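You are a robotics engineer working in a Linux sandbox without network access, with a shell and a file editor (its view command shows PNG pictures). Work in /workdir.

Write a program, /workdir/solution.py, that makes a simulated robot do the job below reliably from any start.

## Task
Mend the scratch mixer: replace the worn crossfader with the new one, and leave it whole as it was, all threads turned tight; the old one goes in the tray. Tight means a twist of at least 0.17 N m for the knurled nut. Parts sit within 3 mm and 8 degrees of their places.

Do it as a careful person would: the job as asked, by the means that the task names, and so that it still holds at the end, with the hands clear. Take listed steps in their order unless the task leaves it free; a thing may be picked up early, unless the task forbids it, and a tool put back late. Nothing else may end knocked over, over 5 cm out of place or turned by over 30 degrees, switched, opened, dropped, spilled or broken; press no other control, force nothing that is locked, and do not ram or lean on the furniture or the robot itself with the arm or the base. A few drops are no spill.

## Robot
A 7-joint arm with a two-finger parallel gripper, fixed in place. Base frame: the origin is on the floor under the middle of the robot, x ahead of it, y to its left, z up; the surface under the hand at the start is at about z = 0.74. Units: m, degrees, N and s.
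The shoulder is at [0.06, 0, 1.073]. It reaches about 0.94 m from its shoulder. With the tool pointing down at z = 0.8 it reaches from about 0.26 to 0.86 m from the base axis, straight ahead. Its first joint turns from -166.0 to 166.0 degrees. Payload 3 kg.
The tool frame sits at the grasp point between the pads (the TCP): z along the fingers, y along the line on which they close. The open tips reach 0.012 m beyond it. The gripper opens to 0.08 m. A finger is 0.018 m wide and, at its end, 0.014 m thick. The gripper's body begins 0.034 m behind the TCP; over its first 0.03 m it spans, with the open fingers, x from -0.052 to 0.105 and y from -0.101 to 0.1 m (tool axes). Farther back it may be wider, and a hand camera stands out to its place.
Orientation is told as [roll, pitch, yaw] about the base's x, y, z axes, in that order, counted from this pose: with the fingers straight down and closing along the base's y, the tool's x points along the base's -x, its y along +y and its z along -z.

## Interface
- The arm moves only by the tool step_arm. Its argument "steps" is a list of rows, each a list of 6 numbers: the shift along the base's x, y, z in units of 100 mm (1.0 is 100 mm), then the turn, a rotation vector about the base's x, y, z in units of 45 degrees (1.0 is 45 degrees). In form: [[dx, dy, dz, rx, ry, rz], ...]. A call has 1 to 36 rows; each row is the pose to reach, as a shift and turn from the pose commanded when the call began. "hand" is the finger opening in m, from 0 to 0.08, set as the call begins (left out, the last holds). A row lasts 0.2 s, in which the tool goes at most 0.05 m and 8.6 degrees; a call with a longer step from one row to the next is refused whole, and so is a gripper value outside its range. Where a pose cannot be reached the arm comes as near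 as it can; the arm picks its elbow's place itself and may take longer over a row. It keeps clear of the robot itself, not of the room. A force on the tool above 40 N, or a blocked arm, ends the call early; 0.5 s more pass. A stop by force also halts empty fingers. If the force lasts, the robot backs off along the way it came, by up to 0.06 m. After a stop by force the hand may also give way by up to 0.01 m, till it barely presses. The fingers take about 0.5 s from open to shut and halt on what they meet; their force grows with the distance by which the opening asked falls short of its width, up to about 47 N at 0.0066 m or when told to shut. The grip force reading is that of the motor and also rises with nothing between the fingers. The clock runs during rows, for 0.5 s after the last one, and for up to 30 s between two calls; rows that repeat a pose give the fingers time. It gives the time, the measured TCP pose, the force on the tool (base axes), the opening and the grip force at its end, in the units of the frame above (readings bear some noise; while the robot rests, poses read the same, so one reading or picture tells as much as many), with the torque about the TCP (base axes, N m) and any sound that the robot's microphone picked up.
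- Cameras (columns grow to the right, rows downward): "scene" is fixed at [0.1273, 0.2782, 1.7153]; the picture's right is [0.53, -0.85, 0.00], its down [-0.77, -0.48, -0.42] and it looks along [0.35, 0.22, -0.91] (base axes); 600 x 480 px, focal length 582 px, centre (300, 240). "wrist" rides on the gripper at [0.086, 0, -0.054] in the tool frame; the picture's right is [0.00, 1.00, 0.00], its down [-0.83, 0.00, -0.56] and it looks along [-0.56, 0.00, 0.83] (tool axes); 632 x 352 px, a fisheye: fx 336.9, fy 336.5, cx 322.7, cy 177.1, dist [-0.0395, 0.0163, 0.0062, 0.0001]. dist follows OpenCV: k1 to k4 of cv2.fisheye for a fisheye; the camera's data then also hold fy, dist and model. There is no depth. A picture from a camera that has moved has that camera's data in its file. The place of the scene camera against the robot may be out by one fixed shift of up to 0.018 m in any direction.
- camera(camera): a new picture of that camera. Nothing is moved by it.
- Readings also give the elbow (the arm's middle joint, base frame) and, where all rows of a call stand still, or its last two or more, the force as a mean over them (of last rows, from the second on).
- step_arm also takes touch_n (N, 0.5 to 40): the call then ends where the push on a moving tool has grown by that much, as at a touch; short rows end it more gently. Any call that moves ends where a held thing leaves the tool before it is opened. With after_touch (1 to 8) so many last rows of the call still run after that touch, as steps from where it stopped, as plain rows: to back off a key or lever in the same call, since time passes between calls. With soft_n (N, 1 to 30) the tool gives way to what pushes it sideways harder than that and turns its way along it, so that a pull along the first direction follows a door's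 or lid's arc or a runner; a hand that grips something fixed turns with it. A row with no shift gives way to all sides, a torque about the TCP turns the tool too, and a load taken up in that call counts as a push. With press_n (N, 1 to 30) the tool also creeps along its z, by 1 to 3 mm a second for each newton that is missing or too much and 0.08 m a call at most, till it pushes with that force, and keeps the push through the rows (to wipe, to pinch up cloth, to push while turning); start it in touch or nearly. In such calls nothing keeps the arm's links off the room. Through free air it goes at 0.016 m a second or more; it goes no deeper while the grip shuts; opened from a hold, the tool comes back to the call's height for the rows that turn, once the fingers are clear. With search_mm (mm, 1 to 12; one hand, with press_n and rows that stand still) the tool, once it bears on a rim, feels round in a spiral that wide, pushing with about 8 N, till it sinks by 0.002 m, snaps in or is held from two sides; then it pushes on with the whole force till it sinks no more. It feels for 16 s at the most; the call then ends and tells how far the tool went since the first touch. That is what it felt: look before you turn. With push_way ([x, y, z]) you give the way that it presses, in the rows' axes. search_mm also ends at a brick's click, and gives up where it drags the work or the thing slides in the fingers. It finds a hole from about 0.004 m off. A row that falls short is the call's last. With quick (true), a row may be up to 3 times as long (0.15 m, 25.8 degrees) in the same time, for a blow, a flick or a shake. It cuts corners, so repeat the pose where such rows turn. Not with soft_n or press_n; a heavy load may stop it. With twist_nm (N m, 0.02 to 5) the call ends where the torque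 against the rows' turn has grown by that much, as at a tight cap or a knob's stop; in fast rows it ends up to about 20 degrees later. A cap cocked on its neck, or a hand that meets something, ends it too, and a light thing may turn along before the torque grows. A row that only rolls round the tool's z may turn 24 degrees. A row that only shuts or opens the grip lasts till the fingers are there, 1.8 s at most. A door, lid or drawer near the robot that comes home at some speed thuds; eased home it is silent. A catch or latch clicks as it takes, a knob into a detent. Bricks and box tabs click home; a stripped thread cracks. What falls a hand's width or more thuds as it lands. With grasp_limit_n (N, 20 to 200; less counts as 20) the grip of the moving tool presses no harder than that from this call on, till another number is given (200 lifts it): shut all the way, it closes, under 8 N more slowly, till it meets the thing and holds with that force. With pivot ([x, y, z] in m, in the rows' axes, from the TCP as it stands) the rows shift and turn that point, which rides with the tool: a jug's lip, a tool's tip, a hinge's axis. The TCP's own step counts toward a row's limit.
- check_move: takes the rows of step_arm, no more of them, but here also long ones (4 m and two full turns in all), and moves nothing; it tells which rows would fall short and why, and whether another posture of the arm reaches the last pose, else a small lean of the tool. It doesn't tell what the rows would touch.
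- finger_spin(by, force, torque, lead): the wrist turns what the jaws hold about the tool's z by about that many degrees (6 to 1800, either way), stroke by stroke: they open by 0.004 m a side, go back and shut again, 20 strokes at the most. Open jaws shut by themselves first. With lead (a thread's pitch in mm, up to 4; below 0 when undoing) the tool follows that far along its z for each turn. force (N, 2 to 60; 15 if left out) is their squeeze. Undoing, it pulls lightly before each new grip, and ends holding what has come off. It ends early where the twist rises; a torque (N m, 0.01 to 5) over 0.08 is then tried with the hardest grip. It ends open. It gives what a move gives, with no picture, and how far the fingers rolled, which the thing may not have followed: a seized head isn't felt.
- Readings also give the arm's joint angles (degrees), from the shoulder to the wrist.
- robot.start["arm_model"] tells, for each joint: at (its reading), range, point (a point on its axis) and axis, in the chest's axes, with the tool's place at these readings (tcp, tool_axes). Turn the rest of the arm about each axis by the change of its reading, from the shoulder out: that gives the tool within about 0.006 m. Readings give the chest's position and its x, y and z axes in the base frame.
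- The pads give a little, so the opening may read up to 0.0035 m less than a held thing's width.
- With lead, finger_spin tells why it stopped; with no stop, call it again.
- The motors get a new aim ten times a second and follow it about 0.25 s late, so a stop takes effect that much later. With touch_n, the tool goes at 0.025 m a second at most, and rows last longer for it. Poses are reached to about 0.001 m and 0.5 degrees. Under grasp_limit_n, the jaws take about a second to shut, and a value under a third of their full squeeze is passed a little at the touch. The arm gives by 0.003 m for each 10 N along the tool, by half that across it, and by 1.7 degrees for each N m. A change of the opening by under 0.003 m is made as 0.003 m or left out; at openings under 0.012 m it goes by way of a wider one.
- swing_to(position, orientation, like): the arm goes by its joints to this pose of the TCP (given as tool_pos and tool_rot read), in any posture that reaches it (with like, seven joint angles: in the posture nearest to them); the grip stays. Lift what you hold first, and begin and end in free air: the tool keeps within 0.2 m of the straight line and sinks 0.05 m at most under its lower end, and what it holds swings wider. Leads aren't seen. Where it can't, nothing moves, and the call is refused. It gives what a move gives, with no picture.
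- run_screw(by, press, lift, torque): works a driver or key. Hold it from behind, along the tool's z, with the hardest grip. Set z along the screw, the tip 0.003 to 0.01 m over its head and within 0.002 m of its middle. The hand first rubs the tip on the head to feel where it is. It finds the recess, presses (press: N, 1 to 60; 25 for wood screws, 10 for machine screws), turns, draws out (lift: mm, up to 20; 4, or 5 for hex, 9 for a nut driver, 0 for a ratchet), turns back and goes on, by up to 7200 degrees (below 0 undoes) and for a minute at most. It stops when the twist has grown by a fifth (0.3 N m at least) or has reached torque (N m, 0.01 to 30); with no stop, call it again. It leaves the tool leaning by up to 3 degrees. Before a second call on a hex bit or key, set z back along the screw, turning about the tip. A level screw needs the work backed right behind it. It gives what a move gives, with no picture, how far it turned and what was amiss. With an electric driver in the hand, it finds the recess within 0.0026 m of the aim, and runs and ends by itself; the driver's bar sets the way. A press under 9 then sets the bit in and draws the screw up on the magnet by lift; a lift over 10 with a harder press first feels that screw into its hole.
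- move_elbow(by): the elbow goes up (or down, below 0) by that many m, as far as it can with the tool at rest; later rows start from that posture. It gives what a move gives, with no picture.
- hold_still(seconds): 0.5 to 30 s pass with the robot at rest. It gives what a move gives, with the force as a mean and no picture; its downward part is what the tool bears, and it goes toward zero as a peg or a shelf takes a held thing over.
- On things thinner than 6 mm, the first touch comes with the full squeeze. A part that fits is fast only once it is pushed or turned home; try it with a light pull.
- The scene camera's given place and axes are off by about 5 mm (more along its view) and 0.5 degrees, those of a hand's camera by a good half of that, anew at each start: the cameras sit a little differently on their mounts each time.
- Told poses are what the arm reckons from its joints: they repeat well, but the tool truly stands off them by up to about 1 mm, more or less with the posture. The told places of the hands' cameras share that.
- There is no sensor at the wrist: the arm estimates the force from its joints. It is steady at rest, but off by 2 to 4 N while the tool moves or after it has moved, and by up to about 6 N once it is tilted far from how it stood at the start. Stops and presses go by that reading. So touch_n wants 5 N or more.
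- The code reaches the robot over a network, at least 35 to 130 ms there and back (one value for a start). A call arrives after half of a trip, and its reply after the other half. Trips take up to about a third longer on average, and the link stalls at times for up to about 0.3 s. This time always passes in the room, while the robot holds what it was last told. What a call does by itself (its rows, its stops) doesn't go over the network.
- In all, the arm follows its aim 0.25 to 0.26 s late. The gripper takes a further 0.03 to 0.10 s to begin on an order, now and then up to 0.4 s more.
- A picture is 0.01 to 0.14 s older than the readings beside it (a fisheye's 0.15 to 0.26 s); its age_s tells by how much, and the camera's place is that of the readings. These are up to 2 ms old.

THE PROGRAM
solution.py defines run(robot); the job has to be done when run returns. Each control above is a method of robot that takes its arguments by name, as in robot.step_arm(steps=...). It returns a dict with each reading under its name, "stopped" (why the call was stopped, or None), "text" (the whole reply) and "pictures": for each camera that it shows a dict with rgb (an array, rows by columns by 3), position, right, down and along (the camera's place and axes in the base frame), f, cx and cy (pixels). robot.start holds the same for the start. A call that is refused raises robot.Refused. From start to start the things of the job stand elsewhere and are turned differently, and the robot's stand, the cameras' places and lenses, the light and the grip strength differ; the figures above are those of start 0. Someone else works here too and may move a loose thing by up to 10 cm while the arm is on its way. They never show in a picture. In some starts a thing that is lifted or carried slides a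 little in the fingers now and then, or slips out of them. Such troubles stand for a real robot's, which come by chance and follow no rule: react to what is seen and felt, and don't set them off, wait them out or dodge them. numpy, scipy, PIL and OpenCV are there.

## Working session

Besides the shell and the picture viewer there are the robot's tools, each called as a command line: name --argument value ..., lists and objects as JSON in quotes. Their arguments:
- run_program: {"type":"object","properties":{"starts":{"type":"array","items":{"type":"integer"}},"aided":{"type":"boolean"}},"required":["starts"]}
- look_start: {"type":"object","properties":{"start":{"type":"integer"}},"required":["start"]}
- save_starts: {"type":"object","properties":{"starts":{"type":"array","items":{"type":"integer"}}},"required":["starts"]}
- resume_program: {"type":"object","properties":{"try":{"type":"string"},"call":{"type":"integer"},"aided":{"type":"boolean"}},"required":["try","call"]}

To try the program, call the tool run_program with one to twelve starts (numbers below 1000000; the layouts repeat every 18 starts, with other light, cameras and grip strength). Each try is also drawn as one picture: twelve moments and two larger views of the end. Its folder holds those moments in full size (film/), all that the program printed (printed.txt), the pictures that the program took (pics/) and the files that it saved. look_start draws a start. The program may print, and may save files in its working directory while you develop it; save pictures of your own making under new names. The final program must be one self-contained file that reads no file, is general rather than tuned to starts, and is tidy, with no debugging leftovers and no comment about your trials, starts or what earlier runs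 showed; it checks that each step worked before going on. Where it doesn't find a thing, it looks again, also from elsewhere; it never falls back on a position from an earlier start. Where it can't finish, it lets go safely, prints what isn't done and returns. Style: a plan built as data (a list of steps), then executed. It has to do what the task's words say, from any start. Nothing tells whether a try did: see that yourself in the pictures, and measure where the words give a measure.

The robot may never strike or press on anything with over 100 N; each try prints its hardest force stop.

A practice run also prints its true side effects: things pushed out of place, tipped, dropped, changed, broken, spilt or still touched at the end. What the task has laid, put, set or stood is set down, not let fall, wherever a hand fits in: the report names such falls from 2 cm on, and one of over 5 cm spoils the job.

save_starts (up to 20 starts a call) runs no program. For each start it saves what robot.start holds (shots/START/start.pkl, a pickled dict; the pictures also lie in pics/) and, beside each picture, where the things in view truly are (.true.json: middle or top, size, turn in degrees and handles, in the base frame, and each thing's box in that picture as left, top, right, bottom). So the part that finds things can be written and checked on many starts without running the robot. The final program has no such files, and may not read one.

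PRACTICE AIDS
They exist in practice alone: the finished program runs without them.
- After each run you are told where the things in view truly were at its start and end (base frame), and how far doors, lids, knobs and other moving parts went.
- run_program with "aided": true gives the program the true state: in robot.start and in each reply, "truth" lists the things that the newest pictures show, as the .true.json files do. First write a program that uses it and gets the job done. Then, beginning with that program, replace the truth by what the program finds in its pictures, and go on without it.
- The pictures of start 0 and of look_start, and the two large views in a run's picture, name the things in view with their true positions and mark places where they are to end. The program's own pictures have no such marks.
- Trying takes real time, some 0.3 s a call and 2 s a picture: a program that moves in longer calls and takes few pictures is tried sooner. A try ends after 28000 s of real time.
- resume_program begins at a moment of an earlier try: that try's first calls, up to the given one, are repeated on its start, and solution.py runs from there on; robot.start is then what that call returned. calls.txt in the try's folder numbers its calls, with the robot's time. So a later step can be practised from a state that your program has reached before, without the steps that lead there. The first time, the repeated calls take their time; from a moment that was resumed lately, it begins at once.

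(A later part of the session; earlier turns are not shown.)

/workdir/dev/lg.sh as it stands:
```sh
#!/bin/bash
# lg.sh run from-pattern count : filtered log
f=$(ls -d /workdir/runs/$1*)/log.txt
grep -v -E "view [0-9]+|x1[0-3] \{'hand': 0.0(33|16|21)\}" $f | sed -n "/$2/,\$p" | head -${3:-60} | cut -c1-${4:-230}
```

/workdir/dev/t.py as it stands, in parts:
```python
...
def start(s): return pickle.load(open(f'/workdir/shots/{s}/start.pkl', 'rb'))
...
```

run_program --starts '[76,77,78,79,80,81,82,83,84,85,86,87]' --aided true

```text
start 76: the program ran to its end; ended at 769 s after 425 calls; force stops 0; side effects: none; picture: runs/042_start76/film.png
truly, at the start (base frame, m): scratch mixer middle [0.534, 0.285, 0.781], turned -87.0 degrees; fader cover middle [0.458, 0.281, 0.804], turned -87.0 degrees; fader cap middle [0.458, 0.281, 0.824], turned -87.0 degrees; new crossfader middle [0.489, 0.091, 0.751], turned 64.0 degrees; knurled nut middle [0.455, 0.332, 0.82], turned -87.0 degrees; knurled nut middle [0.461, 0.23, 0.82], turned -87.0 degrees; worn crossfader middle [0.458, 0.281, 0.805], turned -87.0 degrees; scrap tray top [0.641, 0.503, 0.744], turned -62.0 degrees; speaker driver middle [0.535, -0.11, 0.748], turned -90.0 degrees; felt ring middle [0.535, -0.19, 0.749], turned -90.0 degrees; grille cap middle [0.63, -0.11, 0.75], turned -90.0 degrees; spare part holder middle [0.585, 0.11, 0.747], turned -90.0 degrees; ear cup middle [0.655, -0.241, 0.753], turned -90.0 degrees; ear pad middle [0.725, -0.115, 0.749], turned -90.0 degrees; scratch mixer channel two fader middle [0.565, 0.247, 0.801], slid to 0.036 (shut 0.0, open 0.045); scratch mixer channel two gain knob middle [0.619, 0.226, 0.803], turned to 0.0 degrees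 (shut -140.0, open 140.0)
truly, at the end (base frame, m): scratch mixer middle [0.533, 0.285, 0.781], turned -87.0 degrees; fader cover middle [0.457, 0.281, 0.804], turned -87.0 degrees; fader cap middle [0.457, 0.281, 0.824], turned -87.0 degrees; new crossfader middle [0.457, 0.281, 0.805], turned -87.0 degrees; knurled nut middle [0.454, 0.332, 0.82], turned -134.0 degrees; knurled nut middle [0.459, 0.23, 0.82], turned -110.0 degrees; worn crossfader middle [0.647, 0.493, 0.764], turned -104.0 degrees; scrap tray top [0.641, 0.503, 0.744], turned -62.0 degrees; scratch mixer channel two fader middle [0.564, 0.246, 0.801], slid to 0.036 (shut 0.0, open 0.045); scratch mixer channel one fader middle [0.56, 0.326, 0.801], slid to 0.036 (shut 0.0, open 0.045); scratch mixer channel two gain knob middle [0.618, 0.225, 0.803], turned to 0.0 degrees (shut -140.0, open 140.0); scratch mixer channel one gain knob middle [0.611, 0.353, 0.803], turned to 0.0 degrees (shut -140.0, open 140.0); spare part holder middle [0.585, 0.11, 0.747], turned -90.0 degrees
truly, parts that move: scratch mixer channel two fader slides from 0 (shut) to 45 (open) mm: 36 at the start, 36 to 36 on the way, 36 at the end; scratch mixer channel two gain knob turns from -140 (shut) to 140 (open) degrees: 0 at the start, 0 to 0 on the way, 0 at the end; scratch mixer channel one fader slides from 0 (shut) to 45 (open) mm: 36 at the start, 36 to 36 on the way, 36 at the end; scratch mixer channel one gain knob turns from -140 (shut) to 140 (open) degrees: 0 at the start, 0 to 0 on the way, 0 at the end
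Done: the new fader is in, the mixer is whole and the worn fader is in the tray.
t=769 calls=425 cpu=75

start 77: the program ran to its end; ended at 714 s after 385 calls; force stops 0; side effects: none; picture: runs/042_start77/film.png
truly, at the start (base frame, m): scratch mixer middle [0.583, 0.288, 0.781], turned -89.0 degrees; fader cover middle [0.507, 0.286, 0.804], turned -89.0 degrees; fader cap middle [0.507, 0.286, 0.824], turned -89.0 degrees; new crossfader middle [0.486, 0.094, 0.751], turned 109.0 degrees; knurled nut middle [0.506, 0.337, 0.82], turned -89.0 degrees; knurled nut middle [0.508, 0.235, 0.82], turned -89.0 degrees; worn crossfader middle [0.507, 0.286, 0.805], turned -89.0 degrees; scrap tray top [0.59, 0.522, 0.744], turned -90.0 degrees; scratch mixer channel one fader middle [0.611, 0.329, 0.801], slid to 0.036 (shut 0.0, open 0.045); tray middle [0.59, 0.522, 0.752], turned -90.0 degrees; scratch mixer channel two fader middle [0.613, 0.249, 0.801], slid to 0.036 (shut 0.0, open 0.045); scratch mixer channel one gain knob middle [0.663, 0.354, 0.803], turned to 0.0 degrees (shut -140.0, open 140.0)
truly, at the end (base frame, m): scratch mixer middle [0.581, 0.285, 0.781], turned -88.0 degrees; fader cover middle [0.506, 0.282, 0.804], turned -88.0 degrees; fader cap middle [0.506, 0.283, 0.824], turned -88.0 degrees; new crossfader middle [0.505, 0.282, 0.805], turned -88.0 degrees; knurled nut middle [0.504, 0.334, 0.82], turned -139.0 degrees; knurled nut middle [0.507, 0.232, 0.82], turned -96.0 degrees; worn crossfader middle [0.61, 0.5, 0.755], turned -131.0 degrees; scrap tray top [0.591, 0.523, 0.744], turned -90.0 degrees; scratch mixer channel two fader middle [0.612, 0.246, 0.801], slid to 0.036 (shut 0.0, open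 0.045); scratch mixer channel one fader middle [0.609, 0.326, 0.801], slid to 0.036 (shut 0.0, open 0.045); spare part holder middle [0.585, 0.11, 0.747], turned -90.0 degrees; scratch mixer channel two gain knob middle [0.665, 0.224, 0.803], turned to 0.0 degrees (shut -140.0, open 140.0)
truly, parts that move: scratch mixer channel one fader slides from 0 (shut) to 45 (open) mm: 36 at the start, 36 to 36 on the way, 36 at the end; scratch mixer channel two fader slides from 0 (shut) to 45 (open) mm: 36 at the start, 36 to 36 on the way, 36 at the end; scratch mixer channel one gain knob turns from -140 (shut) to 140 (open) degrees: 0 at the start, 0 to 0 on the way, 0 at the end; scratch mixer channel two gain knob turns from -140 (shut) to 140 (open) degrees: 0 at the start, 0 to 0 on the way, 0 at the end
Done: the new fader is in, the mixer is whole and the worn fader is in the tray.
t=714 calls=385 cpu=61

start 78: the program ran to its end; ended at 695 s after 378 calls; force stops 0; side effects: none; picture: runs/042_start78/film.png
truly, at the start (base frame, m): scratch mixer middle [0.514, 0.431, 0.781], turned -87.0 degrees; fader cover middle [0.438, 0.427, 0.804], turned -87.0 degrees; fader cap middle [0.438, 0.427, 0.824], turned -87.0 degrees; new crossfader middle [0.623, 0.198, 0.751], turned 41.0 degrees; knurled nut middle [0.435, 0.478, 0.82], turned -87.0 degrees; knurled nut middle [0.44, 0.376, 0.82], turned -87.0 degrees; worn crossfader middle [0.438, 0.427, 0.805], turned -87.0 degrees; scrap tray top [0.535, 0.631, 0.744], turned -82.0 degrees; scratch mixer channel two fader middle [0.545, 0.393, 0.801], slid to 0.036 (shut 0.0, open 0.045); scratch mixer channel one fader middle [0.541, 0.473, 0.801], slid to 0.036 (shut 0.0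, open 0.045); scratch mixer channel two gain knob middle [0.599, 0.371, 0.803], turned to 0.0 degrees (shut -140.0, open 140.0); scratch mixer channel one gain knob middle [0.592, 0.499, 0.803], turned to 0.0 degrees (shut -140.0, open 140.0); spare part holder middle [0.535, 0.26, 0.747], turned -90.0 degrees; tray middle [0.535, 0.631, 0.752], turned -82.0 degrees
truly, at the end (base frame, m): scratch mixer middle [0.512, 0.43, 0.781], turned -87.0 degrees; fader cover middle [0.436, 0.427, 0.804], turned -87.0 degrees; fader cap middle [0.436, 0.426, 0.823], turned -87.0 degrees; new crossfader middle [0.436, 0.426, 0.805], turned -87.0 degrees; knurled nut middle [0.433, 0.477, 0.82], turned 160.0 degrees; knurled nut middle [0.439, 0.376, 0.82], turned -152.0 degrees; worn crossfader middle [0.538, 0.621, 0.764], turned -135.0 degrees; scrap tray top [0.536, 0.632, 0.744], turned -82.0 degrees; scratch mixer channel two fader middle [0.543, 0.392, 0.801], slid to 0.036 (shut 0.0, open 0.045); spare part holder middle [0.535, 0.26, 0.747], turned -90.0 degrees; scratch mixer channel one fader middle [0.539, 0.472, 0.801], slid to 0.036 (shut 0.0, open 0.045); scratch mixer channel two gain knob middle [0.597, 0.371, 0.803], turned to 0.0 degrees (shut -140.0, open 140.0)
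truly, parts that move: scratch mixer channel two fader slides from 0 (shut) to 45 (open) mm: 36 at the start, 36 to 36 on the way, 36 at the end; scratch mixer channel one fader slides from 0 (shut) to 45 (open) mm: 36 at the start, 36 to 36 on the way, 36 at the end; scratch mixer channel two gain knob turns from -140 (shut) to 140 (open) degrees: 0 at the start, 0 to 0 on the way, 0 at the end; scratch mixer channel one gain knob turns from -140 (shut) to 140 (open) degrees: 0 at the start, 0 to 0 on the way, 0 at the end
Done: the new fader is in, the mixer is whole and the worn fader is in the tray.
t=695 calls=378 cpu=39

start 79: the program ran to its end; ended at 705 s after 368 calls; force stops 0; side effects: none; picture: runs/042_start79/film.png
truly, at the start (base frame, m): scratch mixer middle [0.657, 0.383, 0.781], turned -85.0 degrees; fader cover middle [0.581, 0.376, 0.804], turned -85.0 degrees; fader cap middle [0.581, 0.376, 0.824], turned -85.0 degrees; new crossfader middle [0.674, 0.088, 0.751], turned -74.0 degrees; knurled nut middle [0.576, 0.427, 0.82], turned -85.0 degrees; knurled nut middle [0.586, 0.325, 0.82], turned -85.0 degrees; worn crossfader middle [0.581, 0.376, 0.805], turned -85.0 degrees; scrap tray top [0.628, 0.59, 0.744], turned -83.0 degrees; spare part holder middle [0.585, 0.21, 0.747], turned -90.0 degrees; scratch mixer channel two fader middle [0.69, 0.346, 0.801], slid to 0.036 (shut 0.0, open 0.045); scratch mixer channel one fader middle [0.682, 0.426, 0.801], slid to 0.036 (shut 0.0, open 0.045); scratch mixer channel two gain knob middle [0.745, 0.327, 0.803], turned to 0.0 degrees (shut -140.0, open 140.0); scratch mixer channel one gain knob middle [0.732, 0.455, 0.803], turned to 0.0 degrees (shut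 -140.0, open 140.0); speaker driver middle [0.535, -0.01, 0.748], turned -90.0 degrees
truly, at the end (base frame, m): scratch mixer middle [0.655, 0.382, 0.781], turned -85.0 degrees; fader cover middle [0.58, 0.376, 0.804], turned -85.0 degrees; fader cap middle [0.58, 0.376, 0.824], turned -85.0 degrees; new crossfader middle [0.58, 0.375, 0.805], turned -85.0 degrees; knurled nut middle [0.575, 0.426, 0.82], turned -154.0 degrees; knurled nut middle [0.584, 0.324, 0.82], turned 116.0 degrees; worn crossfader middle [0.626, 0.586, 0.759], turned -44.0 degrees; scrap tray top [0.629, 0.591, 0.744], turned -83.0 degrees; spare part holder middle [0.585, 0.21, 0.747], turned -90.0 degrees
truly, parts that move: scratch mixer channel two fader slides from 0 (shut) to 45 (open) mm: 36 at the start, 36 to 36 on the way, 36 at the end; scratch mixer channel one fader slides from 0 (shut) to 45 (open) mm: 36 at the start, 36 to 36 on the way, 36 at the end; scratch mixer channel two gain knob turns from -140 (shut) to 140 (open) degrees: 0 at the start, 0 to 0 on the way, 0 at the end; scratch mixer channel one gain knob turns from -140 (shut) to 140 (open) degrees: 0 at the start, 0 to 0 on the way, 0 at the end
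Done: the new fader is in, the mixer is whole and the worn fader is in the tray.
t=705 calls=368 cpu=37

start 80: the program ran to its end; ended at 828 s after 453 calls; force stops 0; side effects: none; picture: runs/042_start80/film.png
truly, at the start (base frame, m): scratch mixer middle [0.672, 0.458, 0.781], turned -95.0 degrees; fader cover middle [0.596, 0.464, 0.804], turned -95.0 degrees; fader cap middle [0.596, 0.464, 0.824], turned -95.0 degrees; new crossfader middle [0.578, 0.275, 0.751], turned 170.0 degrees; knurled nut middle [0.6, 0.515, 0.82], turned -95.0 degrees; knurled nut middle [0.592, 0.413, 0.82], turned -95.0 degrees; worn crossfader middle [0.596, 0.464, 0.805], turned -95.0 degrees; scrap tray top [0.555, 0.661, 0.744], turned -90.0 degrees
truly, at the end (base frame, m): scratch mixer middle [0.672, 0.46, 0.781], turned -96.0 degrees; fader cover middle [0.597, 0.468, 0.804], turned -96.0 degrees; fader cap middle [0.596, 0.468, 0.824], turned -96.0 degrees; new crossfader middle [0.596, 0.468, 0.805], turned -96.0 degrees; knurled nut middle [0.601, 0.518, 0.82], turned 178.0 degrees; knurled nut middle [0.591, 0.417, 0.82], turned -61.0 degrees; worn crossfader middle [0.551, 0.636, 0.759], turned -45.0 degrees; scrap tray top [0.555, 0.661, 0.744], turned -90.0 degrees
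truly, parts that move: scratch mixer channel one fader slides from 0 (shut) to 45 (open) mm: 36 at the start, 36 to 36 on the way, 36 at the end; scratch mixer channel two fader slides from 0 (shut) to 45 (open) mm: 36 at the start, 36 to 36 on the way, 36 at the end; scratch mixer channel one gain knob turns from -140 (shut) to 140 (open) degrees: 0 at the start, 0 to 0 on the way, -0 at the end; scratch mixer channel two gain knob turns from -140 (shut) to 140 (open) degrees: 0 at the start, 0 to 0 on the way, -0 at the end
undo the right nut: the right nut slipped out of the fingers
undo the right nut: the right nut slipped out of the fingers
stand the new fader up: the new fader slipped out of the fingers
Done: the new fader is in, the mixer is whole and the worn fader is in the tray.
t=828 calls=453 cpu=41

start 81: the program ran to its end; ended at 664 s after 365 calls; force stops 0; side effects: none; picture: runs/042_start81/film.png
truly, at the start (base frame, m): scratch mixer middle [0.623, 0.301, 0.781], turned -110.0 degrees; fader cover middle [0.551, 0.327, 0.804], turned -110.0 degrees; fader cap middle [0.551, 0.327, 0.824], turned -110.0 degrees; new crossfader middle [0.737, 0.008, 0.751], turned -70.0 degrees; knurled nut middle [0.569, 0.375, 0.82], turned -110.0 degrees; knurled nut middle [0.534, 0.279, 0.82], turned -110.0 degrees; worn crossfader middle [0.551, 0.327, 0.805], turned -110.0 degrees; scrap tray top [0.663, 0.53, 0.744], turned -97.0 degrees; speaker driver middle [0.585, -0.11, 0.748], turned -90.0 degrees; grille cap middle [0.68, -0.11, 0.75], turned -90.0 degrees; felt ring middle [0.585, -0.19, 0.749], turned -90.0 degrees; spare part holder middle [0.635, 0.11, 0.747], turned -90.0 degrees; ear pad middle [0.775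, -0.115, 0.749], turned -90.0 degrees; scratch mixer channel two gain knob middle [0.678, 0.213, 0.803], turned to 0.0 degrees (shut -140.0, open 140.0); ear cup middle [0.705, -0.241, 0.753], turned -90.0 degrees; scratch mixer channel two fader middle [0.637, 0.253, 0.801], slid to 0.036 (shut 0.0, open 0.045)
truly, at the end (base frame, m): scratch mixer middle [0.622, 0.298, 0.781], turned -109.0 degrees; fader cover middle [0.549, 0.323, 0.804], turned -109.0 degrees; fader cap middle [0.55, 0.323, 0.823], turned -109.0 degrees; new crossfader middle [0.55, 0.323, 0.805], turned -109.0 degrees; knurled nut middle [0.566, 0.371, 0.82], turned 166.0 degrees; knurled nut middle [0.533, 0.275, 0.82], turned -167.0 degrees; worn crossfader middle [0.66, 0.511, 0.764], turned -135.0 degrees; scrap tray top [0.664, 0.53, 0.744], turned -97.0 degrees; scratch mixer channel two fader middle [0.637, 0.251, 0.801], slid to 0.036 (shut 0.0, open 0.045); scratch mixer channel two gain knob middle [0.678, 0.211, 0.803], turned to 0.0 degrees (shut -140.0, open 140.0)
truly, parts that move: scratch mixer channel two gain knob turns from -140 (shut) to 140 (open) degrees: 0 at the start, 0 to 0 on the way, 0 at the end; scratch mixer channel two fader slides from 0 (shut) to 45 (open) mm: 36 at the start, 36 to 36 on the way, 36 at the end; scratch mixer channel one fader slides from 0 (shut) to 45 (open) mm: 36 at the start, 36 to 36 on the way, 36 at the end; scratch mixer channel one gain knob turns from -140 (shut) to 140 (open) degrees: 0 at the start, 0 to 0 on the way, 0 at the end
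Done: the new fader is in, the mixer is whole and the worn fader is in the tray.
t=664 calls=365 cpu=35

start 82: the program ran to its end; ended at 744 s after 422 calls; force stops 0; side effects: none; picture: runs/042_start82/film.png
truly, at the start (base frame, m): scratch mixer middle [0.73, -0.12, 0.781], turned -134.0 degrees; fader cover middle [0.674, -0.068, 0.804], turned -134.0 degrees; fader cap middle [0.674, -0.068, 0.824], turned -134.0 degrees; new crossfader middle [0.636, -0.324, 0.751], turned 162.0 degrees; knurled nut middle [0.71, -0.031, 0.82], turned -134.0 degrees; knurled nut middle [0.639, -0.105, 0.82], turned -134.0 degrees; worn crossfader middle [0.674, -0.068, 0.805], turned -134.0 degrees; scrap tray top [0.82, 0.049, 0.744], turned -128.0 degrees; spare part holder middle [0.562, -0.194, 0.747], turned -135.0 degrees; scratch mixer channel two fader middle [0.723, -0.17, 0.801], slid to 0.036 (shut 0.0, open 0.045); speaker driver middle [0.371, -0.315, 0.748], turned -135.0 degrees; scratch mixer channel two gain knob middle [0.745, -0.223, 0.803], turned to 0.0 degrees (shut -140.0, open 140.0); grille cap middle [0.439, -0.382, 0.75], turned -135.0 degrees; scratch mixer channel one fader middle [0.778, -0.112, 0.801], slid to 0.036 (shut 0.0, open 0.045); felt ring middle [0.315, -0.371, 0.749], turned -135.0 degrees; ear pad middle [0.502, -0.452, 0.749], turned -135.0 degrees
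truly, at the end (base frame, m): scratch mixer middle [0.728, -0.119, 0.781], turned -134.0 degrees; fader cover middle [0.674, -0.066, 0.804], turned -134.0 degrees; fader cap middle [0.673, -0.066, 0.823], turned -134.0 degrees; new crossfader middle [0.673, -0.066, 0.805], turned -134.0 degrees; knurled nut middle [0.708, -0.029, 0.82], turned 142.0 degrees; knurled nut middle [0.638, -0.103, 0.82], turned -167.0 degrees; worn crossfader middle [0.84, 0.051, 0.755], turned -90.0 degrees; scrap tray top [0.82, 0.049, 0.744], turned -128.0 degrees; spare part holder middle [0.562, -0.194, 0.747], turned -135.0 degrees; speaker driver middle [0.371, -0.315, 0.748], turned -135.0 degrees
truly, parts that move: scratch mixer channel two fader slides from 0 (shut) to 45 (open) mm: 36 at the start, 36 to 36 on the way, 36 at the end; scratch mixer channel two gain knob turns from -140 (shut) to 140 (open) degrees: 0 at the start, 0 to 0 on the way, -0 at the end; scratch mixer channel one fader slides from 0 (shut) to 45 (open) mm: 36 at the start, 36 to 36 on the way, 36 at the end; scratch mixer channel one gain knob turns from -140 (shut) to 140 (open) degrees: 0 at the start, 0 to 0 on the way, -0 at the end
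stand the new fader up: the new fader slipped out of the fingers
stand the new fader up: the new fader slipped out of the fingers
Done: the new fader is in, the mixer is whole and the worn fader is in the tray.
t=744 calls=422 cpu=39

start 83: the program ran to its end; ended at 715 s after 394 calls; force stops 0; side effects: none; picture: runs/042_start83/film.png
truly, at the start (base frame, m): scratch mixer middle [0.594, 0.395, 0.781], turned -97.0 degrees; fader cover middle [0.519, 0.405, 0.804], turned -97.0 degrees; fader cap middle [0.519, 0.405, 0.824], turned -97.0 degrees; new crossfader middle [0.724, 0.216, 0.751], turned 178.0 degrees; knurled nut middle [0.526, 0.456, 0.82], turned -97.0 degrees; knurled nut middle [0.512, 0.355, 0.82], turned -97.0 degrees; worn crossfader middle [0.519, 0.405, 0.805], turned -97.0 degrees; scrap tray top [0.618, 0.605, 0.744], turned -99.0 degrees
truly, at the end (base frame, m): scratch mixer middle [0.589, 0.392, 0.781], turned -97.0 degrees; fader cover middle [0.514, 0.401, 0.804], turned -97.0 degrees; fader cap middle [0.513, 0.401, 0.823], turned -97.0 degrees; new crossfader middle [0.514, 0.401, 0.805], turned -97.0 degrees; knurled nut middle [0.52, 0.451, 0.82], turned -168.0 degrees; knurled nut middle [0.508, 0.35, 0.82], turned -138.0 degrees; worn crossfader middle [0.61, 0.593, 0.759], turned -58.0 degrees; scrap tray top [0.618, 0.606, 0.744], turned -99.0 degrees; scratch mixer channel two fader middle [0.614, 0.349, 0.801], slid to 0.036 (shut 0.0, open 0.045)
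truly, parts that move: scratch mixer channel two fader slides from 0 (shut) to 45 (open) mm: 36 at the start, 36 to 36 on the way, 36 at the end; scratch mixer channel one fader slides from 0 (shut) to 45 (open) mm: 36 at the start, 36 to 36 on the way, 36 at the end; scratch mixer channel two gain knob turns from -140 (shut) to 140 (open) degrees: 0 at the start, 0 to 0 on the way, -0 at the end; scratch mixer channel one gain knob turns from -140 (shut) to 140 (open) degrees: 0 at the start, 0 to 0 on the way, -0 at the end
put the cover back: the cover is no longer where it was
Done: the new fader is in, the mixer is whole and the worn fader is in the tray.
t=715 calls=394 cpu=36

start 84: the program ran to its end; ended at 658 s after 365 calls; force stops 0; side effects: none; picture: runs/042_start84/film.png
truly, at the start (base frame, m): scratch mixer middle [0.474, 0.456, 0.781], turned -76.0 degrees; fader cover middle [0.4, 0.438, 0.804], turned -76.0 degrees; fader cap middle [0.4, 0.438, 0.824], turned -76.0 degrees; new crossfader middle [0.393, 0.242, 0.751], turned -145.0 degrees; knurled nut middle [0.388, 0.488, 0.82], turned -76.0 degrees; knurled nut middle [0.412, 0.388, 0.82], turned -76.0 degrees; worn crossfader middle [0.4, 0.438, 0.805], turned -76.0 degrees; scrap tray top [0.502, 0.661, 0.744], turned -88.0 degrees; scratch mixer channel one fader middle [0.493, 0.501, 0.801], slid to 0.036 (shut 0.0, open 0.045); scratch mixer channel two fader middle [0.512, 0.424, 0.801], slid to 0.036 (shut 0.0, open 0.045); scratch mixer channel one gain knob middle [0.538, 0.537, 0.803], turned to 0.0 degrees (shut -140.0, open 140.0); scratch mixer channel two gain knob middle [0.568, 0.413, 0.803], turned to 0.0 degrees (shut -140.0, open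 140.0); spare part holder middle [0.485, 0.26, 0.747], turned -90.0 degrees; tray middle [0.502, 0.661, 0.752], turned -88.0 degrees
truly, at the end (base frame, m): scratch mixer middle [0.471, 0.455, 0.781], turned -77.0 degrees; fader cover middle [0.397, 0.437, 0.804], turned -76.0 degrees; fader cap middle [0.397, 0.438, 0.824], turned -77.0 degrees; new crossfader middle [0.397, 0.438, 0.805], turned -77.0 degrees; knurled nut middle [0.385, 0.487, 0.82], turned -163.0 degrees; knurled nut middle [0.409, 0.388, 0.82], turned -65.0 degrees; worn crossfader middle [0.487, 0.678, 0.755], turned -136.0 degrees; scrap tray top [0.502, 0.662, 0.744], turned -88.0 degrees; scratch mixer channel two fader middle [0.509, 0.423, 0.801], slid to 0.036 (shut 0.0, open 0.045); spare part holder middle [0.485, 0.26, 0.747], turned -90.0 degrees; scratch mixer channel one fader middle [0.49, 0.501, 0.801], slid to 0.036 (shut 0.0, open 0.045); scratch mixer channel two gain knob middle [0.565, 0.412, 0.803], turned to -0.0 degrees (shut -140.0, open 140.0)
truly, parts that move: scratch mixer channel one fader slides from 0 (shut) to 45 (open) mm: 36 at the start, 36 to 36 on the way, 36 at the end; scratch mixer channel two fader slides from 0 (shut) to 45 (open) mm: 36 at the start, 36 to 36 on the way, 36 at the end; scratch mixer channel one gain knob turns from -140 (shut) to 140 (open) degrees: 0 at the start, 0 to 0 on the way, -0 at the end; scratch mixer channel two gain knob turns from -140 (shut) to 140 (open) degrees: 0 at the start, 0 to 0 on the way, -0 at the end
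Done: the new fader is in, the mixer is whole and the worn fader is in the tray.
t=658 calls=365 cpu=37

start 85: the program ran to its end; ended at 785 s after 428 calls; force stops 0; side effects: none; picture: runs/042_start85/film.png
truly, at the start (base frame, m): scratch mixer middle [0.676, 0.358, 0.781], turned -84.0 degrees; fader cover middle [0.6, 0.35, 0.804], turned -84.0 degrees; fader cap middle [0.6, 0.35, 0.824], turned -84.0 degrees; new crossfader middle [0.68, 0.113, 0.751], turned 26.0 degrees; knurled nut middle [0.595, 0.401, 0.82], turned -84.0 degrees; knurled nut middle [0.605, 0.3, 0.82], turned -84.0 degrees; worn crossfader middle [0.6, 0.35, 0.805], turned -84.0 degrees; scrap tray top [0.64, 0.564, 0.744], turned -86.0 degrees; scratch mixer channel two fader middle [0.709, 0.321, 0.801], slid to 0.036 (shut 0.0, open 0.045); scratch mixer channel one fader middle [0.701, 0.401, 0.801], slid to 0.036 (shut 0.0, open 0.045); scratch mixer channel two gain knob middle [0.764, 0.303, 0.803], turned to 0.0 degrees (shut -140.0, open 140.0); speaker driver middle [0.585, -0.06, 0.748], turned -90.0 degrees; spare part holder middle [0.756, 0.146, 0.747], turned -122.0 degrees; grille cap middle [0.68, -0.06, 0.75], turned -90.0 degrees; scratch mixer channel one gain knob middle [0.751, 0.43, 0.803], turned to 0.0 degrees (shut -140.0, open 140.0); felt ring middle [0.585, -0.14, 0.749], turned -90.0 degrees
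truly, at the end (base frame, m): scratch mixer middle [0.673, 0.355, 0.781], turned -83.0 degrees; fader cover middle [0.597, 0.346, 0.804], turned -83.0 degrees; fader cap middle [0.598, 0.346, 0.824], turned -83.0 degrees; new crossfader middle [0.598, 0.346, 0.805], turned -83.0 degrees; knurled nut middle [0.592, 0.396, 0.82], turned -132.0 degrees; knurled nut middle [0.604, 0.295, 0.82], turned -77.0 degrees; worn crossfader middle [0.64, 0.552, 0.764], turned -136.0 degrees; scrap tray top [0.64, 0.564, 0.744], turned -86.0 degrees
truly, parts that move: scratch mixer channel two fader slides from 0 (shut) to 45 (open) mm: 36 at the start, 36 to 36 on the way, 36 at the end; scratch mixer channel one fader slides from 0 (shut) to 45 (open) mm: 36 at the start, 36 to 36 on the way, 36 at the end; scratch mixer channel two gain knob turns from -140 (shut) to 140 (open) degrees: 0 at the start, 0 to 0 on the way, 0 at the end; scratch mixer channel one gain knob turns from -140 (shut) to 140 (open) degrees: 0 at the start, 0 to 0 on the way, 0 at the end
push the cap on: the cap slipped out of the fingers
Done: the new fader is in, the mixer is whole and the worn fader is in the tray.
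t=785 calls=428 cpu=72

start 86: the program ran to its end; ended at 677 s after 369 calls; force stops 0; side effects: none; picture: runs/042_start86/film.png
truly, at the start (base frame, m): scratch mixer middle [0.631, 0.406, 0.781], turned -82.0 degrees; fader cover middle [0.556, 0.396, 0.804], turned -82.0 degrees; fader cap middle [0.556, 0.396, 0.824], turned -82.0 degrees; new crossfader middle [0.635, 0.124, 0.751], turned 91.0 degrees; knurled nut middle [0.549, 0.446, 0.82], turned -82.0 degrees; knurled nut middle [0.563, 0.345, 0.82], turned -82.0 degrees; worn crossfader middle [0.556, 0.396, 0.805], turned -82.0 degrees; scrap tray top [0.548, 0.631, 0.744], turned -94.0 degrees; speaker driver middle [0.535, -0.01, 0.748], turned -90.0 degrees; felt ring middle [0.535, -0.09, 0.749], turned -90.0 degrees; grille cap middle [0.63, -0.01, 0.75], turned -90.0 degrees; ear cup middle [0.655, -0.141, 0.753], turned -90.0 degrees; ear pad middle [0.725, -0.015, 0.749], turned -90.0 degrees; end cap middle [0.464, -0.33, 0.76], turned -90.0 degrees; foam grip middle [0.52, -0.33, 0.76], turned -177.0 degrees; spare part holder middle [0.585, 0.21, 0.747], turned -90.0 degrees
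truly, at the end (base frame, m): scratch mixer middle [0.627, 0.402, 0.781], turned -81.0 degrees; fader cover middle [0.552, 0.391, 0.804], turned -81.0 degrees; fader cap middle [0.552, 0.391, 0.824], turned -81.0 degrees; new crossfader middle [0.552, 0.391, 0.805], turned -81.0 degrees; knurled nut middle [0.544, 0.441, 0.82], turned -166.0 degrees; knurled nut middle [0.559, 0.34, 0.82], turned -110.0 degrees; worn crossfader middle [0.541, 0.62, 0.759], turned -135.0 degrees; scrap tray top [0.549, 0.632, 0.744], turned -94.0 degrees; spare part holder middle [0.585, 0.21, 0.747], turned -90.0 degrees
truly, parts that move: scratch mixer channel one fader slides from 0 (shut) to 45 (open) mm: 36 at the start, 36 to 36 on the way, 36 at the end; scratch mixer channel two fader slides from 0 (shut) to 45 (open) mm: 36 at the start, 36 to 36 on the way, 36 at the end; scratch mixer channel one gain knob turns from -140 (shut) to 140 (open) degrees: 0 at the start, 0 to 0 on the way, -0 at the end; scratch mixer channel two gain knob turns from -140 (shut) to 140 (open) degrees: 0 at the start, 0 to 0 on the way, -0 at the end
Done: the new fader is in, the mixer is whole and the worn fader is in the tray.
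t=678 calls=369 cpu=35

start 87: the program ran to its end; ended at 665 s after 366 calls; force stops 0; side effects: none; picture: runs/042_start87/film.png
truly, at the start (base frame, m): scratch mixer middle [0.613, 0.358, 0.781], turned -102.0 degrees; fader cover middle [0.538, 0.374, 0.804], turned -102.0 degrees; fader cap middle [0.538, 0.374, 0.824], turned -102.0 degrees; new crossfader middle [0.619, 0.056, 0.751], turned -115.0 degrees; knurled nut middle [0.549, 0.424, 0.82], turned -102.0 degrees; knurled nut middle [0.527, 0.325, 0.82], turned -102.0 degrees; worn crossfader middle [0.538, 0.374, 0.805], turned -102.0 degrees; scrap tray top [0.671, 0.56, 0.744], turned -93.0 degrees; scratch mixer channel two fader middle [0.633, 0.313, 0.801], slid to 0.036 (shut 0.0, open 0.045); scratch mixer channel two gain knob middle [0.679, 0.278, 0.803], turned to 0.0 degrees (shut -140.0, open 140.0); scratch mixer channel one fader middle [0.65, 0.391, 0.801], slid to 0.036 (shut 0.0, open 0.045); spare part holder middle [0.635, 0.16, 0.747], turned -90.0 degrees; scratch mixer channel one gain knob middle [0.706, 0.403, 0.803], turned to 0.0 degrees (shut -140.0, open 140.0)
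truly, at the end (base frame, m): scratch mixer middle [0.612, 0.356, 0.781], turned -103.0 degrees; fader cover middle [0.539, 0.374, 0.804], turned -103.0 degrees; fader cap middle [0.538, 0.374, 0.823], turned -103.0 degrees; new crossfader middle [0.538, 0.374, 0.805], turned -103.0 degrees; knurled nut middle [0.55, 0.423, 0.82], turned 172.0 degrees; knurled nut middle [0.527, 0.324, 0.82], turned -157.0 degrees; worn crossfader middle [0.677, 0.554, 0.764], turned 46.0 degrees; scrap tray top [0.671, 0.56, 0.744], turned -93.0 degrees; scratch mixer channel two fader middle [0.632, 0.311, 0.801], slid to 0.036 (shut 0.0, open 0.045)
truly, parts that move: scratch mixer channel two fader slides from 0 (shut) to 45 (open) mm: 36 at the start, 36 to 36 on the way, 36 at the end; scratch mixer channel two gain knob turns from -140 (shut) to 140 (open) degrees: 0 at the start, 0 to 0 on the way, -0 at the end; scratch mixer channel one fader slides from 0 (shut) to 45 (open) mm: 36 at the start, 36 to 36 on the way, 36 at the end; scratch mixer channel one gain knob turns from -140 (shut) to 140 (open) degrees: 0 at the start, 0 to 0 on the way, -0 at the end
Done: the new fader is in, the mixer is whole and the worn fader is in the tray.
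t=665 calls=366 cpu=36
```

```bash
cd /workdir && for s in 79 80 85; do grep -h "twist_nm" runs/042_start$s/log.txt | sed -E 's/ J [-0-9 ]+/ /' | cut -c1-250; done; echo; grep -h "twist_nm" runs/042_*/log.txt runs/038_*/log.txt | sed -E 's/.*(stopped in row [0-9]+: .{30}).*/\1/' | sort | uniq -c | cut -c1-160; grep -E "=====" runs/042_start76/log.txt | cut -c1-60 | paste - - | column -t -s$'\t'; dev/lg.sh 042_start76 "===== stand the new" 400 170 | sed '/===== undo the left/q' | grep -E "chose|none of|shows new" | head -24
```

```text
[288  551.3]    x16 {'twist_nm': 0.3} [576.8, 427.0, 829.0] [0.4, 0.1, 79.7] F [0.6, -1.6, 0.1] gap 23.8 stopped in row 3: the torque grew by the amount asked; the commanded pose is now the measured one
[342  670.8]    x16 {'twist_nm': 0.3} [585.4, 324.6, 828.9] [0.2, -0.1, 72.0] F [1.3, -1.4, -0.6] gap 24.0 stopped in row 3: the torque grew by the amount asked; the commanded pose is now the measured one
[373  666.7]    x16 {'twist_nm': 0.3} [600.9, 517.2, 828.4] [0.1, 0.1, 85.2] F [-2.2, -1.6, -1.5] gap 23.5 stopped in row 2: the torque grew by the amount asked; the commanded pose is now the measured one
[428  794.8]    x16 {'twist_nm': 0.3} [592.1, 418.3, 829.4] [0.0, 0.2, 54.7] F [-1.0, 0.0, -0.8] gap 23.5 stopped in row 11: the torque grew by the amount asked; the commanded pose is now the measured one
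[336  620.4]    x16 {'twist_nm': 0.3} [592.1, 397.4, 828.9] [0.3, 0.2, 76.6] F [-1.7, 2.0, -0.1] gap 23.5 stopped in row 3: the torque grew by the amount asked; the commanded pose is now the measured one
[390  739.7]    x16 {'twist_nm': 0.3} [603.5, 295.7, 828.9] [0.0, -0.3, 66.7] F [0.9, 0.1, -0.1] gap 23.8 stopped in row 3: the torque grew by the amount asked; the commanded pose is now the measured one

      1 [288  521.5]    x16 {'twist_nm': 0.3} [434.5, 477.2, 829.1] [0.0, -0.1, 47.9] F [1.5, -1.8, -0.1] gap 23.7 J 67 31 -15 114 13 35 -5 
      1 [293  535.4]    x16 {'twist_nm': 0.3} [434.4, 477.3, 829.3] [0.0, -0.2, 47.6] F [1.7, 1.9, -1.3] gap 23.7 J 66 31 -14 114 12 35 -4 
      1 [338  585.0]    x16 {'twist_nm': 0.3} [708.3, -30.4, 829.2] [0.0, -0.2, -2.5] F [-0.2, 1.6, 0.5] gap 23.5 J -2 36 0 104 0 39 0 
      1 stopped in row 10: the torque grew by the amount 
      2 stopped in row 11: the torque grew by the amount 
     10 stopped in row 2: the torque grew by the amount 
     16 stopped in row 3: the torque grew by the amount 
      5 stopped in row 4: the torque grew by the amount 
      3 stopped in row 5: the torque grew by the amount 
      2 stopped in row 6: the torque grew by the amount 
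      4 stopped in row 7: the torque grew by the amount 
      1 stopped in row 8: the torque grew by the amount 
      2 stopped in row 9: the torque grew by the amount 
[122  224.4] chose cost 0.01 (best 0.01) (490.3 91.5 865.0 yaw -124.4 tilt 180.0) wind -0
[124  226.2] shows new fader True 0.76 ['0.76', '0.67'] (481.0 96.3 751.0 yaw 64.6 tilt 90.0) TRUE d=[1.1, 0.9, 0.0] yaw 64.0 tilt 90
[124  226.2] none of cost 9.28
[125  226.2] chose cost 0.04 (best 0.04) (487.3 93.3 766.0 yaw -115.4 tilt 180.0) wind 9
[127  228.2] shows new fader True 0.79 [] (480.3 96.2 751.0 yaw 64.5 tilt 90.0) TRUE d=[0.4, 0.8, 0.0] yaw 64.0 tilt 90
[133  237.3] chose cost 0.52 (best 0.52) (671.0 18.3 757.0 yaw 90.0 tilt 128.0) wind -137
[140  248.1] shows new fader True 0.80 [] (670.7 29.3 751.0 yaw -0.1 tilt 90.0) TRUE d=[0.7, 0.2, 0.0] yaw 0.0 tilt 90
[141  248.1] chose cost 0.01 (best 0.01) (670.7 19.2 865.0 yaw -133.4 tilt 180.0) wind 0
[143  250.2] shows new fader True 0.77 ['0.78', '0.68'] (671.3 30.3 751.0 yaw 0.3 tilt 90.0) TRUE d=[1.3, 1.2, 0.0] yaw 0.0 tilt 90
[143  250.2] none of cost 4.49
[144  250.2] chose cost 0.06 (best 0.06) (671.3 23.3 766.0 yaw -179.7 tilt 179.9) wind -47
[146  253.0] shows new fader True 0.79 [] (669.9 29.6 751.0 yaw 0.0 tilt 90.0) TRUE d=[-0.1, 0.5, 0.0] yaw 0.0 tilt 90
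[152  262.2] chose cost 1.71 (best 1.71) (709.0 -16.4 757.0 yaw -60.0 tilt 128.0) wind 76
[159  275.1] shows new fader True 0.78 [] (716.4 -25.8 751.0 yaw -149.6 tilt 90.2) TRUE d=[1.3, -0.0, -0.0] yaw -150.0 tilt 90
[160  275.1] chose cost 0.07 (best 0.07) (651.3 -15.6 865.0 yaw -136.4 tilt 180.0) wind 0
[162  278.5] shows new fader True 0.73 ['0.73', '0.65'] (715.8 -24.4 751.0 yaw -149.7 tilt 90.2) TRUE d=[0.7, 1.3, -0.0] yaw -150.0 tilt 90
[163  278.5] chose cost 0.45 (best 0.45) (710.2 -14.9 757.0 yaw -60.0 tilt 127.8) wind 77
[165  282.7] shows new fader True 0.81 [] (715.5 -26.1 751.0 yaw -149.9 tilt 90.2) TRUE d=[0.5, -0.4, -0.0] yaw -150.0 tilt 90
[171  290.9] chose cost 0.26 (best 0.26) (469.4 -9.0 765.7 yaw -100.0 tilt 141.1) wind 36
[172  290.9] chose cost 0.01 (best 0.01) (471.0 -1.5 865.0 yaw -135.2 tilt 180.0) wind 0
[175  294.6] chose cost 0.26 (best 0.26) (469.4 -7.9 764.4 yaw -99.8 tilt 140.9) wind 36
[182  305.1] shows new fader True 0.85 [] (471.4 -1.3 755.0 yaw 170.7 tilt 0.1) TRUE d=[0.4, 0.7, 0.1] yaw 170.0 tilt 0bash: column: command not found
```

```bash
cd /workdir && grep -E "^\[(28[0-9]|29[0-5]) " runs/042_start78/log.txt | sed -E 's/ J [-0-9 ]+/ /' | cut -c1-150; cp solution.py /tmp/sol_dev.py; cat > solution.py <<'E'
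import numpy as np
def run(robot):
    print(robot.start['moment'], robot.start['grip_force'], robot.start['finger_gap'])
    for way, n in ((-1, 8), (1, 6)):
        out = []
        for i in range(n):
            r = robot.step_arm(steps=[[0, 0, 0, 0, 0, way * k * 3 / 45] for k in (1, 2, 2)])
            out.append((r['tool_rot'][2], r['moment'][2], r['grip_force']))
        print(out)
E
```

```text
[280  497.9]    x7 {'hand': 0.033} [434.5, 476.8, 828.7] [0.1, 0.2, -141.8] F [0.1, -0.1, 1.7] gap 32.9 
[281  501.3]    x12 {'hand': 0.016} [434.5, 476.7, 829.2] [0.0, 0.1, -32.3] F [1.3, -1.5, 1.9] gap 24.1 
[282  504.4]    x12 {'hand': 0.033} [434.3, 476.9, 828.6] [0.0, -0.1, -141.5] F [0.5, -2.2, -0.1] gap 32.9 
[283  507.6]    x12 {'hand': 0.016} [434.7, 476.7, 829.2] [0.0, -0.1, -32.2] F [0.9, -2.2, 2.1] gap 24.1 
[284  510.7]    x12 {'hand': 0.033} [434.2, 476.7, 828.8] [0.3, 0.0, -141.9] F [0.9, -1.1, -0.9] gap 32.9 
[285  513.9]    x12 {'hand': 0.016} [434.7, 476.4, 829.4] [0.0, 0.0, -31.9] F [1.1, -3.4, 1.9] gap 24.1 
[286  516.0]    x7 {'hand': 0.033} [434.4, 476.9, 829.1] [-0.1, 0.2, 93.4] F [1.2, -1.7, 0.5] gap 32.9 
[287  517.0]    x1 {'hand': 0} [434.2, 476.7, 829.1] [0.0, 0.2, 92.9] F [-0.3, -2.7, 1.1] gap 24.1 
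[288  521.5]    x16 {'twist_nm': 0.3} [434.5, 477.2, 829.1] [0.0, -0.1, 47.9] F [1.5, -1.8, -0.1] gap 23.7 
[289  524.2]    x9 {'hand': 0.033} [434.1, 477.1, 829.1] [0.1, -0.1, -141.9] F [0.9, -1.2, 1.4] gap 33.7 
[290  527.3]    x12 {'hand': 0.016} [434.6, 476.6, 829.2] [0.0, 0.0, -31.9] F [1.3, -0.3, -0.2] gap 24.1 
[291  529.5]    x7 {'hand': 0.033} [434.4, 476.7, 829.5] [-0.2, 0.1, 93.3] F [0.8, -2.0, 0.0] gap 32.9 
[292  530.4]    x1 {'hand': 0} [434.1, 476.8, 829.5] [-0.1, 0.1, 92.8] F [1.7, -2.7, -0.7] gap 23.7 
[293  535.4]    x16 {'twist_nm': 0.3} [434.4, 477.3, 829.3] [0.0, -0.2, 47.6] F [1.7, 1.9, -1.3] gap 23.7 
[294  538.0]    x9 {'hand': 0.033} [434.9, 476.7, 828.6] [0.3, 0.0, -142.1] F [1.2, -1.6, 0.3] gap 32.6 
[295  541.1]    x12 {'hand': 0.016} [434.4, 476.8, 829.0] [-0.1, -0.2, -32.0] F [0.0, -3.7, -0.5] gap 24.1 
```

resume_program --try "042_start78" --call 287

```text
start 78: the program ran to its end; ended at 533 s after 14 calls; force stops 0; side effects: fader nut0 is still touched; picture: runs/043_start78/film.png
truly, at the start (base frame, m): scratch mixer middle [0.514, 0.431, 0.781], turned -87.0 degrees; fader cover middle [0.438, 0.427, 0.804], turned -87.0 degrees; fader cap middle [0.438, 0.427, 0.824], turned -87.0 degrees; new crossfader middle [0.623, 0.198, 0.751], turned 41.0 degrees; knurled nut middle [0.435, 0.478, 0.82], turned -87.0 degrees; knurled nut middle [0.44, 0.376, 0.82], turned -87.0 degrees; worn crossfader middle [0.438, 0.427, 0.805], turned -87.0 degrees; scrap tray top [0.535, 0.631, 0.744], turned -82.0 degrees; scratch mixer channel two fader middle [0.545, 0.393, 0.801], slid to 0.036 (shut 0.0, open 0.045); scratch mixer channel one fader middle [0.541, 0.473, 0.801], slid to 0.036 (shut 0.0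, open 0.045); scratch mixer channel two gain knob middle [0.599, 0.371, 0.803], turned to 0.0 degrees (shut -140.0, open 140.0); scratch mixer channel one gain knob middle [0.592, 0.499, 0.803], turned to 0.0 degrees (shut -140.0, open 140.0); spare part holder middle [0.535, 0.26, 0.747], turned -90.0 degrees; tray middle [0.535, 0.631, 0.752], turned -82.0 degrees
truly, at the end (base frame, m): scratch mixer middle [0.513, 0.431, 0.781], turned -87.0 degrees; fader cover middle [0.437, 0.427, 0.804], turned -87.0 degrees; fader cap middle [0.436, 0.21, 0.749], turned -30.0 degrees; new crossfader middle [0.437, 0.426, 0.805], turned -87.0 degrees; knurled nut middle [0.434, 0.477, 0.82], turned -164.0 degrees; knurled nut middle [0.398, 0.247, 0.748], turned -86.0 degrees; worn crossfader middle [0.538, 0.621, 0.764], turned -135.0 degrees; scrap tray top [0.536, 0.632, 0.744], turned -82.0 degrees; scratch mixer channel one fader middle [0.54, 0.472, 0.801], slid to 0.036 (shut 0.0, open 0.045); scratch mixer channel two fader middle [0.544, 0.392, 0.801], slid to 0.036 (shut 0.0, open 0.045); scratch mixer channel one gain knob middle [0.591, 0.499, 0.803], turned to -0.0 degrees (shut -140.0, open 140.0); scratch mixer channel two gain knob middle [0.598, 0.371, 0.803], turned to -0.0 degrees (shut -140.0, open 140.0); tray middle [0.536, 0.632, 0.752], turned -82.0 degrees; spare part holder middle [0.535, 0.26, 0.747], turned -90.0 degrees; leaflet middle [0.842, 0.378, 0.873], turned -103.0 degrees; speaker driver middle [0.485, 0.04, 0.748], turned -90.0 degrees
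truly, parts that move: scratch mixer channel two fader slides from 0 (shut) to 45 (open) mm: 36 at the start, 36 to 36 on the way, 36 at the end; scratch mixer channel one fader slides from 0 (shut) to 45 (open) mm: 36 at the start, 36 to 36 on the way, 36 at the end; scratch mixer channel two gain knob turns from -140 (shut) to 140 (open) degrees: 0 at the start, 0 to 0 on the way, -0 at the end; scratch mixer channel one gain knob turns from -140 (shut) to 140 (open) degrees: 0 at the start, 0 to 0 on the way, -0 at the end
[0.26, -0.05, 0.26] 45.5 0.0241
[(86.9, 0.03, 45.9), (80.8, 0.03, 46.0), (74.9, 0.12, 46.2), (69.5, 0.43, 46.2), (63.1, 0.11, 45.8), (57.1, 0.06, 45.8), (50.9, 0.06, 46.1), (44.8, -0.04, 46.0)]
[(50.1, -0.34, 45.9), (56.2, -0.39, 46.1), (62.2, -0.12, 45.8), (68.3, -0.33, 46.2), (74.4, -0.15, 46.0), (80.7, -0.14, 46.4)]
```

```bash
cd /workdir && cat > solution.py <<'E'
import numpy as np
def run(robot):
    def turn(deg): return robot.step_arm(steps=[[0, 0, 0, 0, 0, deg * k / 4 / 45] for k in (1, 2, 3, 4)])
    def series(n):
        out = []
        for i in range(n):
            r = turn(-6)
            out.append([r['moment'][2]] + [robot.hold_still(seconds=0.5)['moment'][2] for _ in range(3)])
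        out = np.array(out); print('after move', out[:, 0].round(2).tolist(), 'means', out.mean(0).round(3), 'sd', out.std().round(3), r['grip_force'], r['tool_rot'][2])
    series(16)
    robot.step_arm(steps=[[0] * 6] * 3, hand=0.033)
    robot.step_arm(steps=[[0, 0, 0, 0, 0, k * 17 / 45] for k in range(1, 7)]); turn(-6)
    series(16)
E
```

```text
(no output)
```

resume_program --try "042_start78" --call 287

```text
start 78: the program ran to its end; ended at 666 s after 131 calls; force stops 0; side effects: none; picture: runs/044_start78/film.png
truly, at the start (base frame, m): scratch mixer middle [0.514, 0.431, 0.781], turned -87.0 degrees; fader cover middle [0.438, 0.427, 0.804], turned -87.0 degrees; fader cap middle [0.438, 0.427, 0.824], turned -87.0 degrees; new crossfader middle [0.623, 0.198, 0.751], turned 41.0 degrees; knurled nut middle [0.435, 0.478, 0.82], turned -87.0 degrees; knurled nut middle [0.44, 0.376, 0.82], turned -87.0 degrees; worn crossfader middle [0.438, 0.427, 0.805], turned -87.0 degrees; scrap tray top [0.535, 0.631, 0.744], turned -82.0 degrees; scratch mixer channel two fader middle [0.545, 0.393, 0.801], slid to 0.036 (shut 0.0, open 0.045); scratch mixer channel one fader middle [0.541, 0.473, 0.801], slid to 0.036 (shut 0.0, open 0.045); scratch mixer channel two gain knob middle [0.599, 0.371, 0.803], turned to 0.0 degrees (shut -140.0, open 140.0); scratch mixer channel one gain knob middle [0.592, 0.499, 0.803], turned to 0.0 degrees (shut -140.0, open 140.0); spare part holder middle [0.535, 0.26, 0.747], turned -90.0 degrees; tray middle [0.535, 0.631, 0.752], turned -82.0 degrees
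truly, at the end (base frame, m): scratch mixer middle [0.513, 0.431, 0.781], turned -87.0 degrees; fader cover middle [0.437, 0.427, 0.804], turned -87.0 degrees; fader cap middle [0.436, 0.21, 0.749], turned -30.0 degrees; new crossfader middle [0.437, 0.426, 0.805], turned -87.0 degrees; knurled nut middle [0.434, 0.477, 0.82], turned 160.0 degrees; knurled nut middle [0.398, 0.247, 0.748], turned -86.0 degrees; worn crossfader middle [0.538, 0.621, 0.764], turned -135.0 degrees; scrap tray top [0.536, 0.632, 0.744], turned -82.0 degrees; scratch mixer channel one fader middle [0.54, 0.472, 0.801], slid to 0.036 (shut 0.0, open 0.045); scratch mixer channel two fader middle [0.544, 0.392, 0.801], slid to 0.036 (shut 0.0, open 0.045); scratch mixer channel one gain knob middle [0.591, 0.499, 0.803], turned to 0.0 degrees (shut -140.0, open 140.0); scratch mixer channel two gain knob middle [0.598, 0.371, 0.803], turned to 0.0 degrees (shut -140.0, open 140.0); tray middle [0.536, 0.632, 0.752], turned -82.0 degrees; spare part holder middle [0.535, 0.26, 0.747], turned -90.0 degrees; leaflet middle [0.842, 0.378, 0.873], turned -103.0 degrees; speaker driver middle [0.485, 0.04, 0.748], turned -90.0 degrees
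truly, parts that move: scratch mixer channel two fader slides from 0 (shut) to 45 (open) mm: 36 at the start, 36 to 36 on the way, 36 at the end; scratch mixer channel one fader slides from 0 (shut) to 45 (open) mm: 36 at the start, 36 to 36 on the way, 36 at the end; scratch mixer channel two gain knob turns from -140 (shut) to 140 (open) degrees: 0 at the start, 0 to 0 on the way, 0 at the end; scratch mixer channel one gain knob turns from -140 (shut) to 140 (open) degrees: 0 at the start, 0 to 0 on the way, 0 at the end
after move [0.16, 0.04, 0.19, 0.55, 0.27, 0.36, 0.09, -0.03, 0.17, 0.28, 0.21, 0.19, -0.04, 0.23, 0.4, 0.42] means [0.218 0.121 0.037 0.009] sd 0.162 45.7 -2.8
after move [-0.08, 0.07, 0.01, -0.11, -0.07, -0.08, 0.13, 0.06, 0.06, 0.01, -0.02, -0.1, -0.17, -0.07, -0.02, -0.05] means [-0.027 -0.03  -0.035 -0.029] sd 0.076 0.0 -3.0
```

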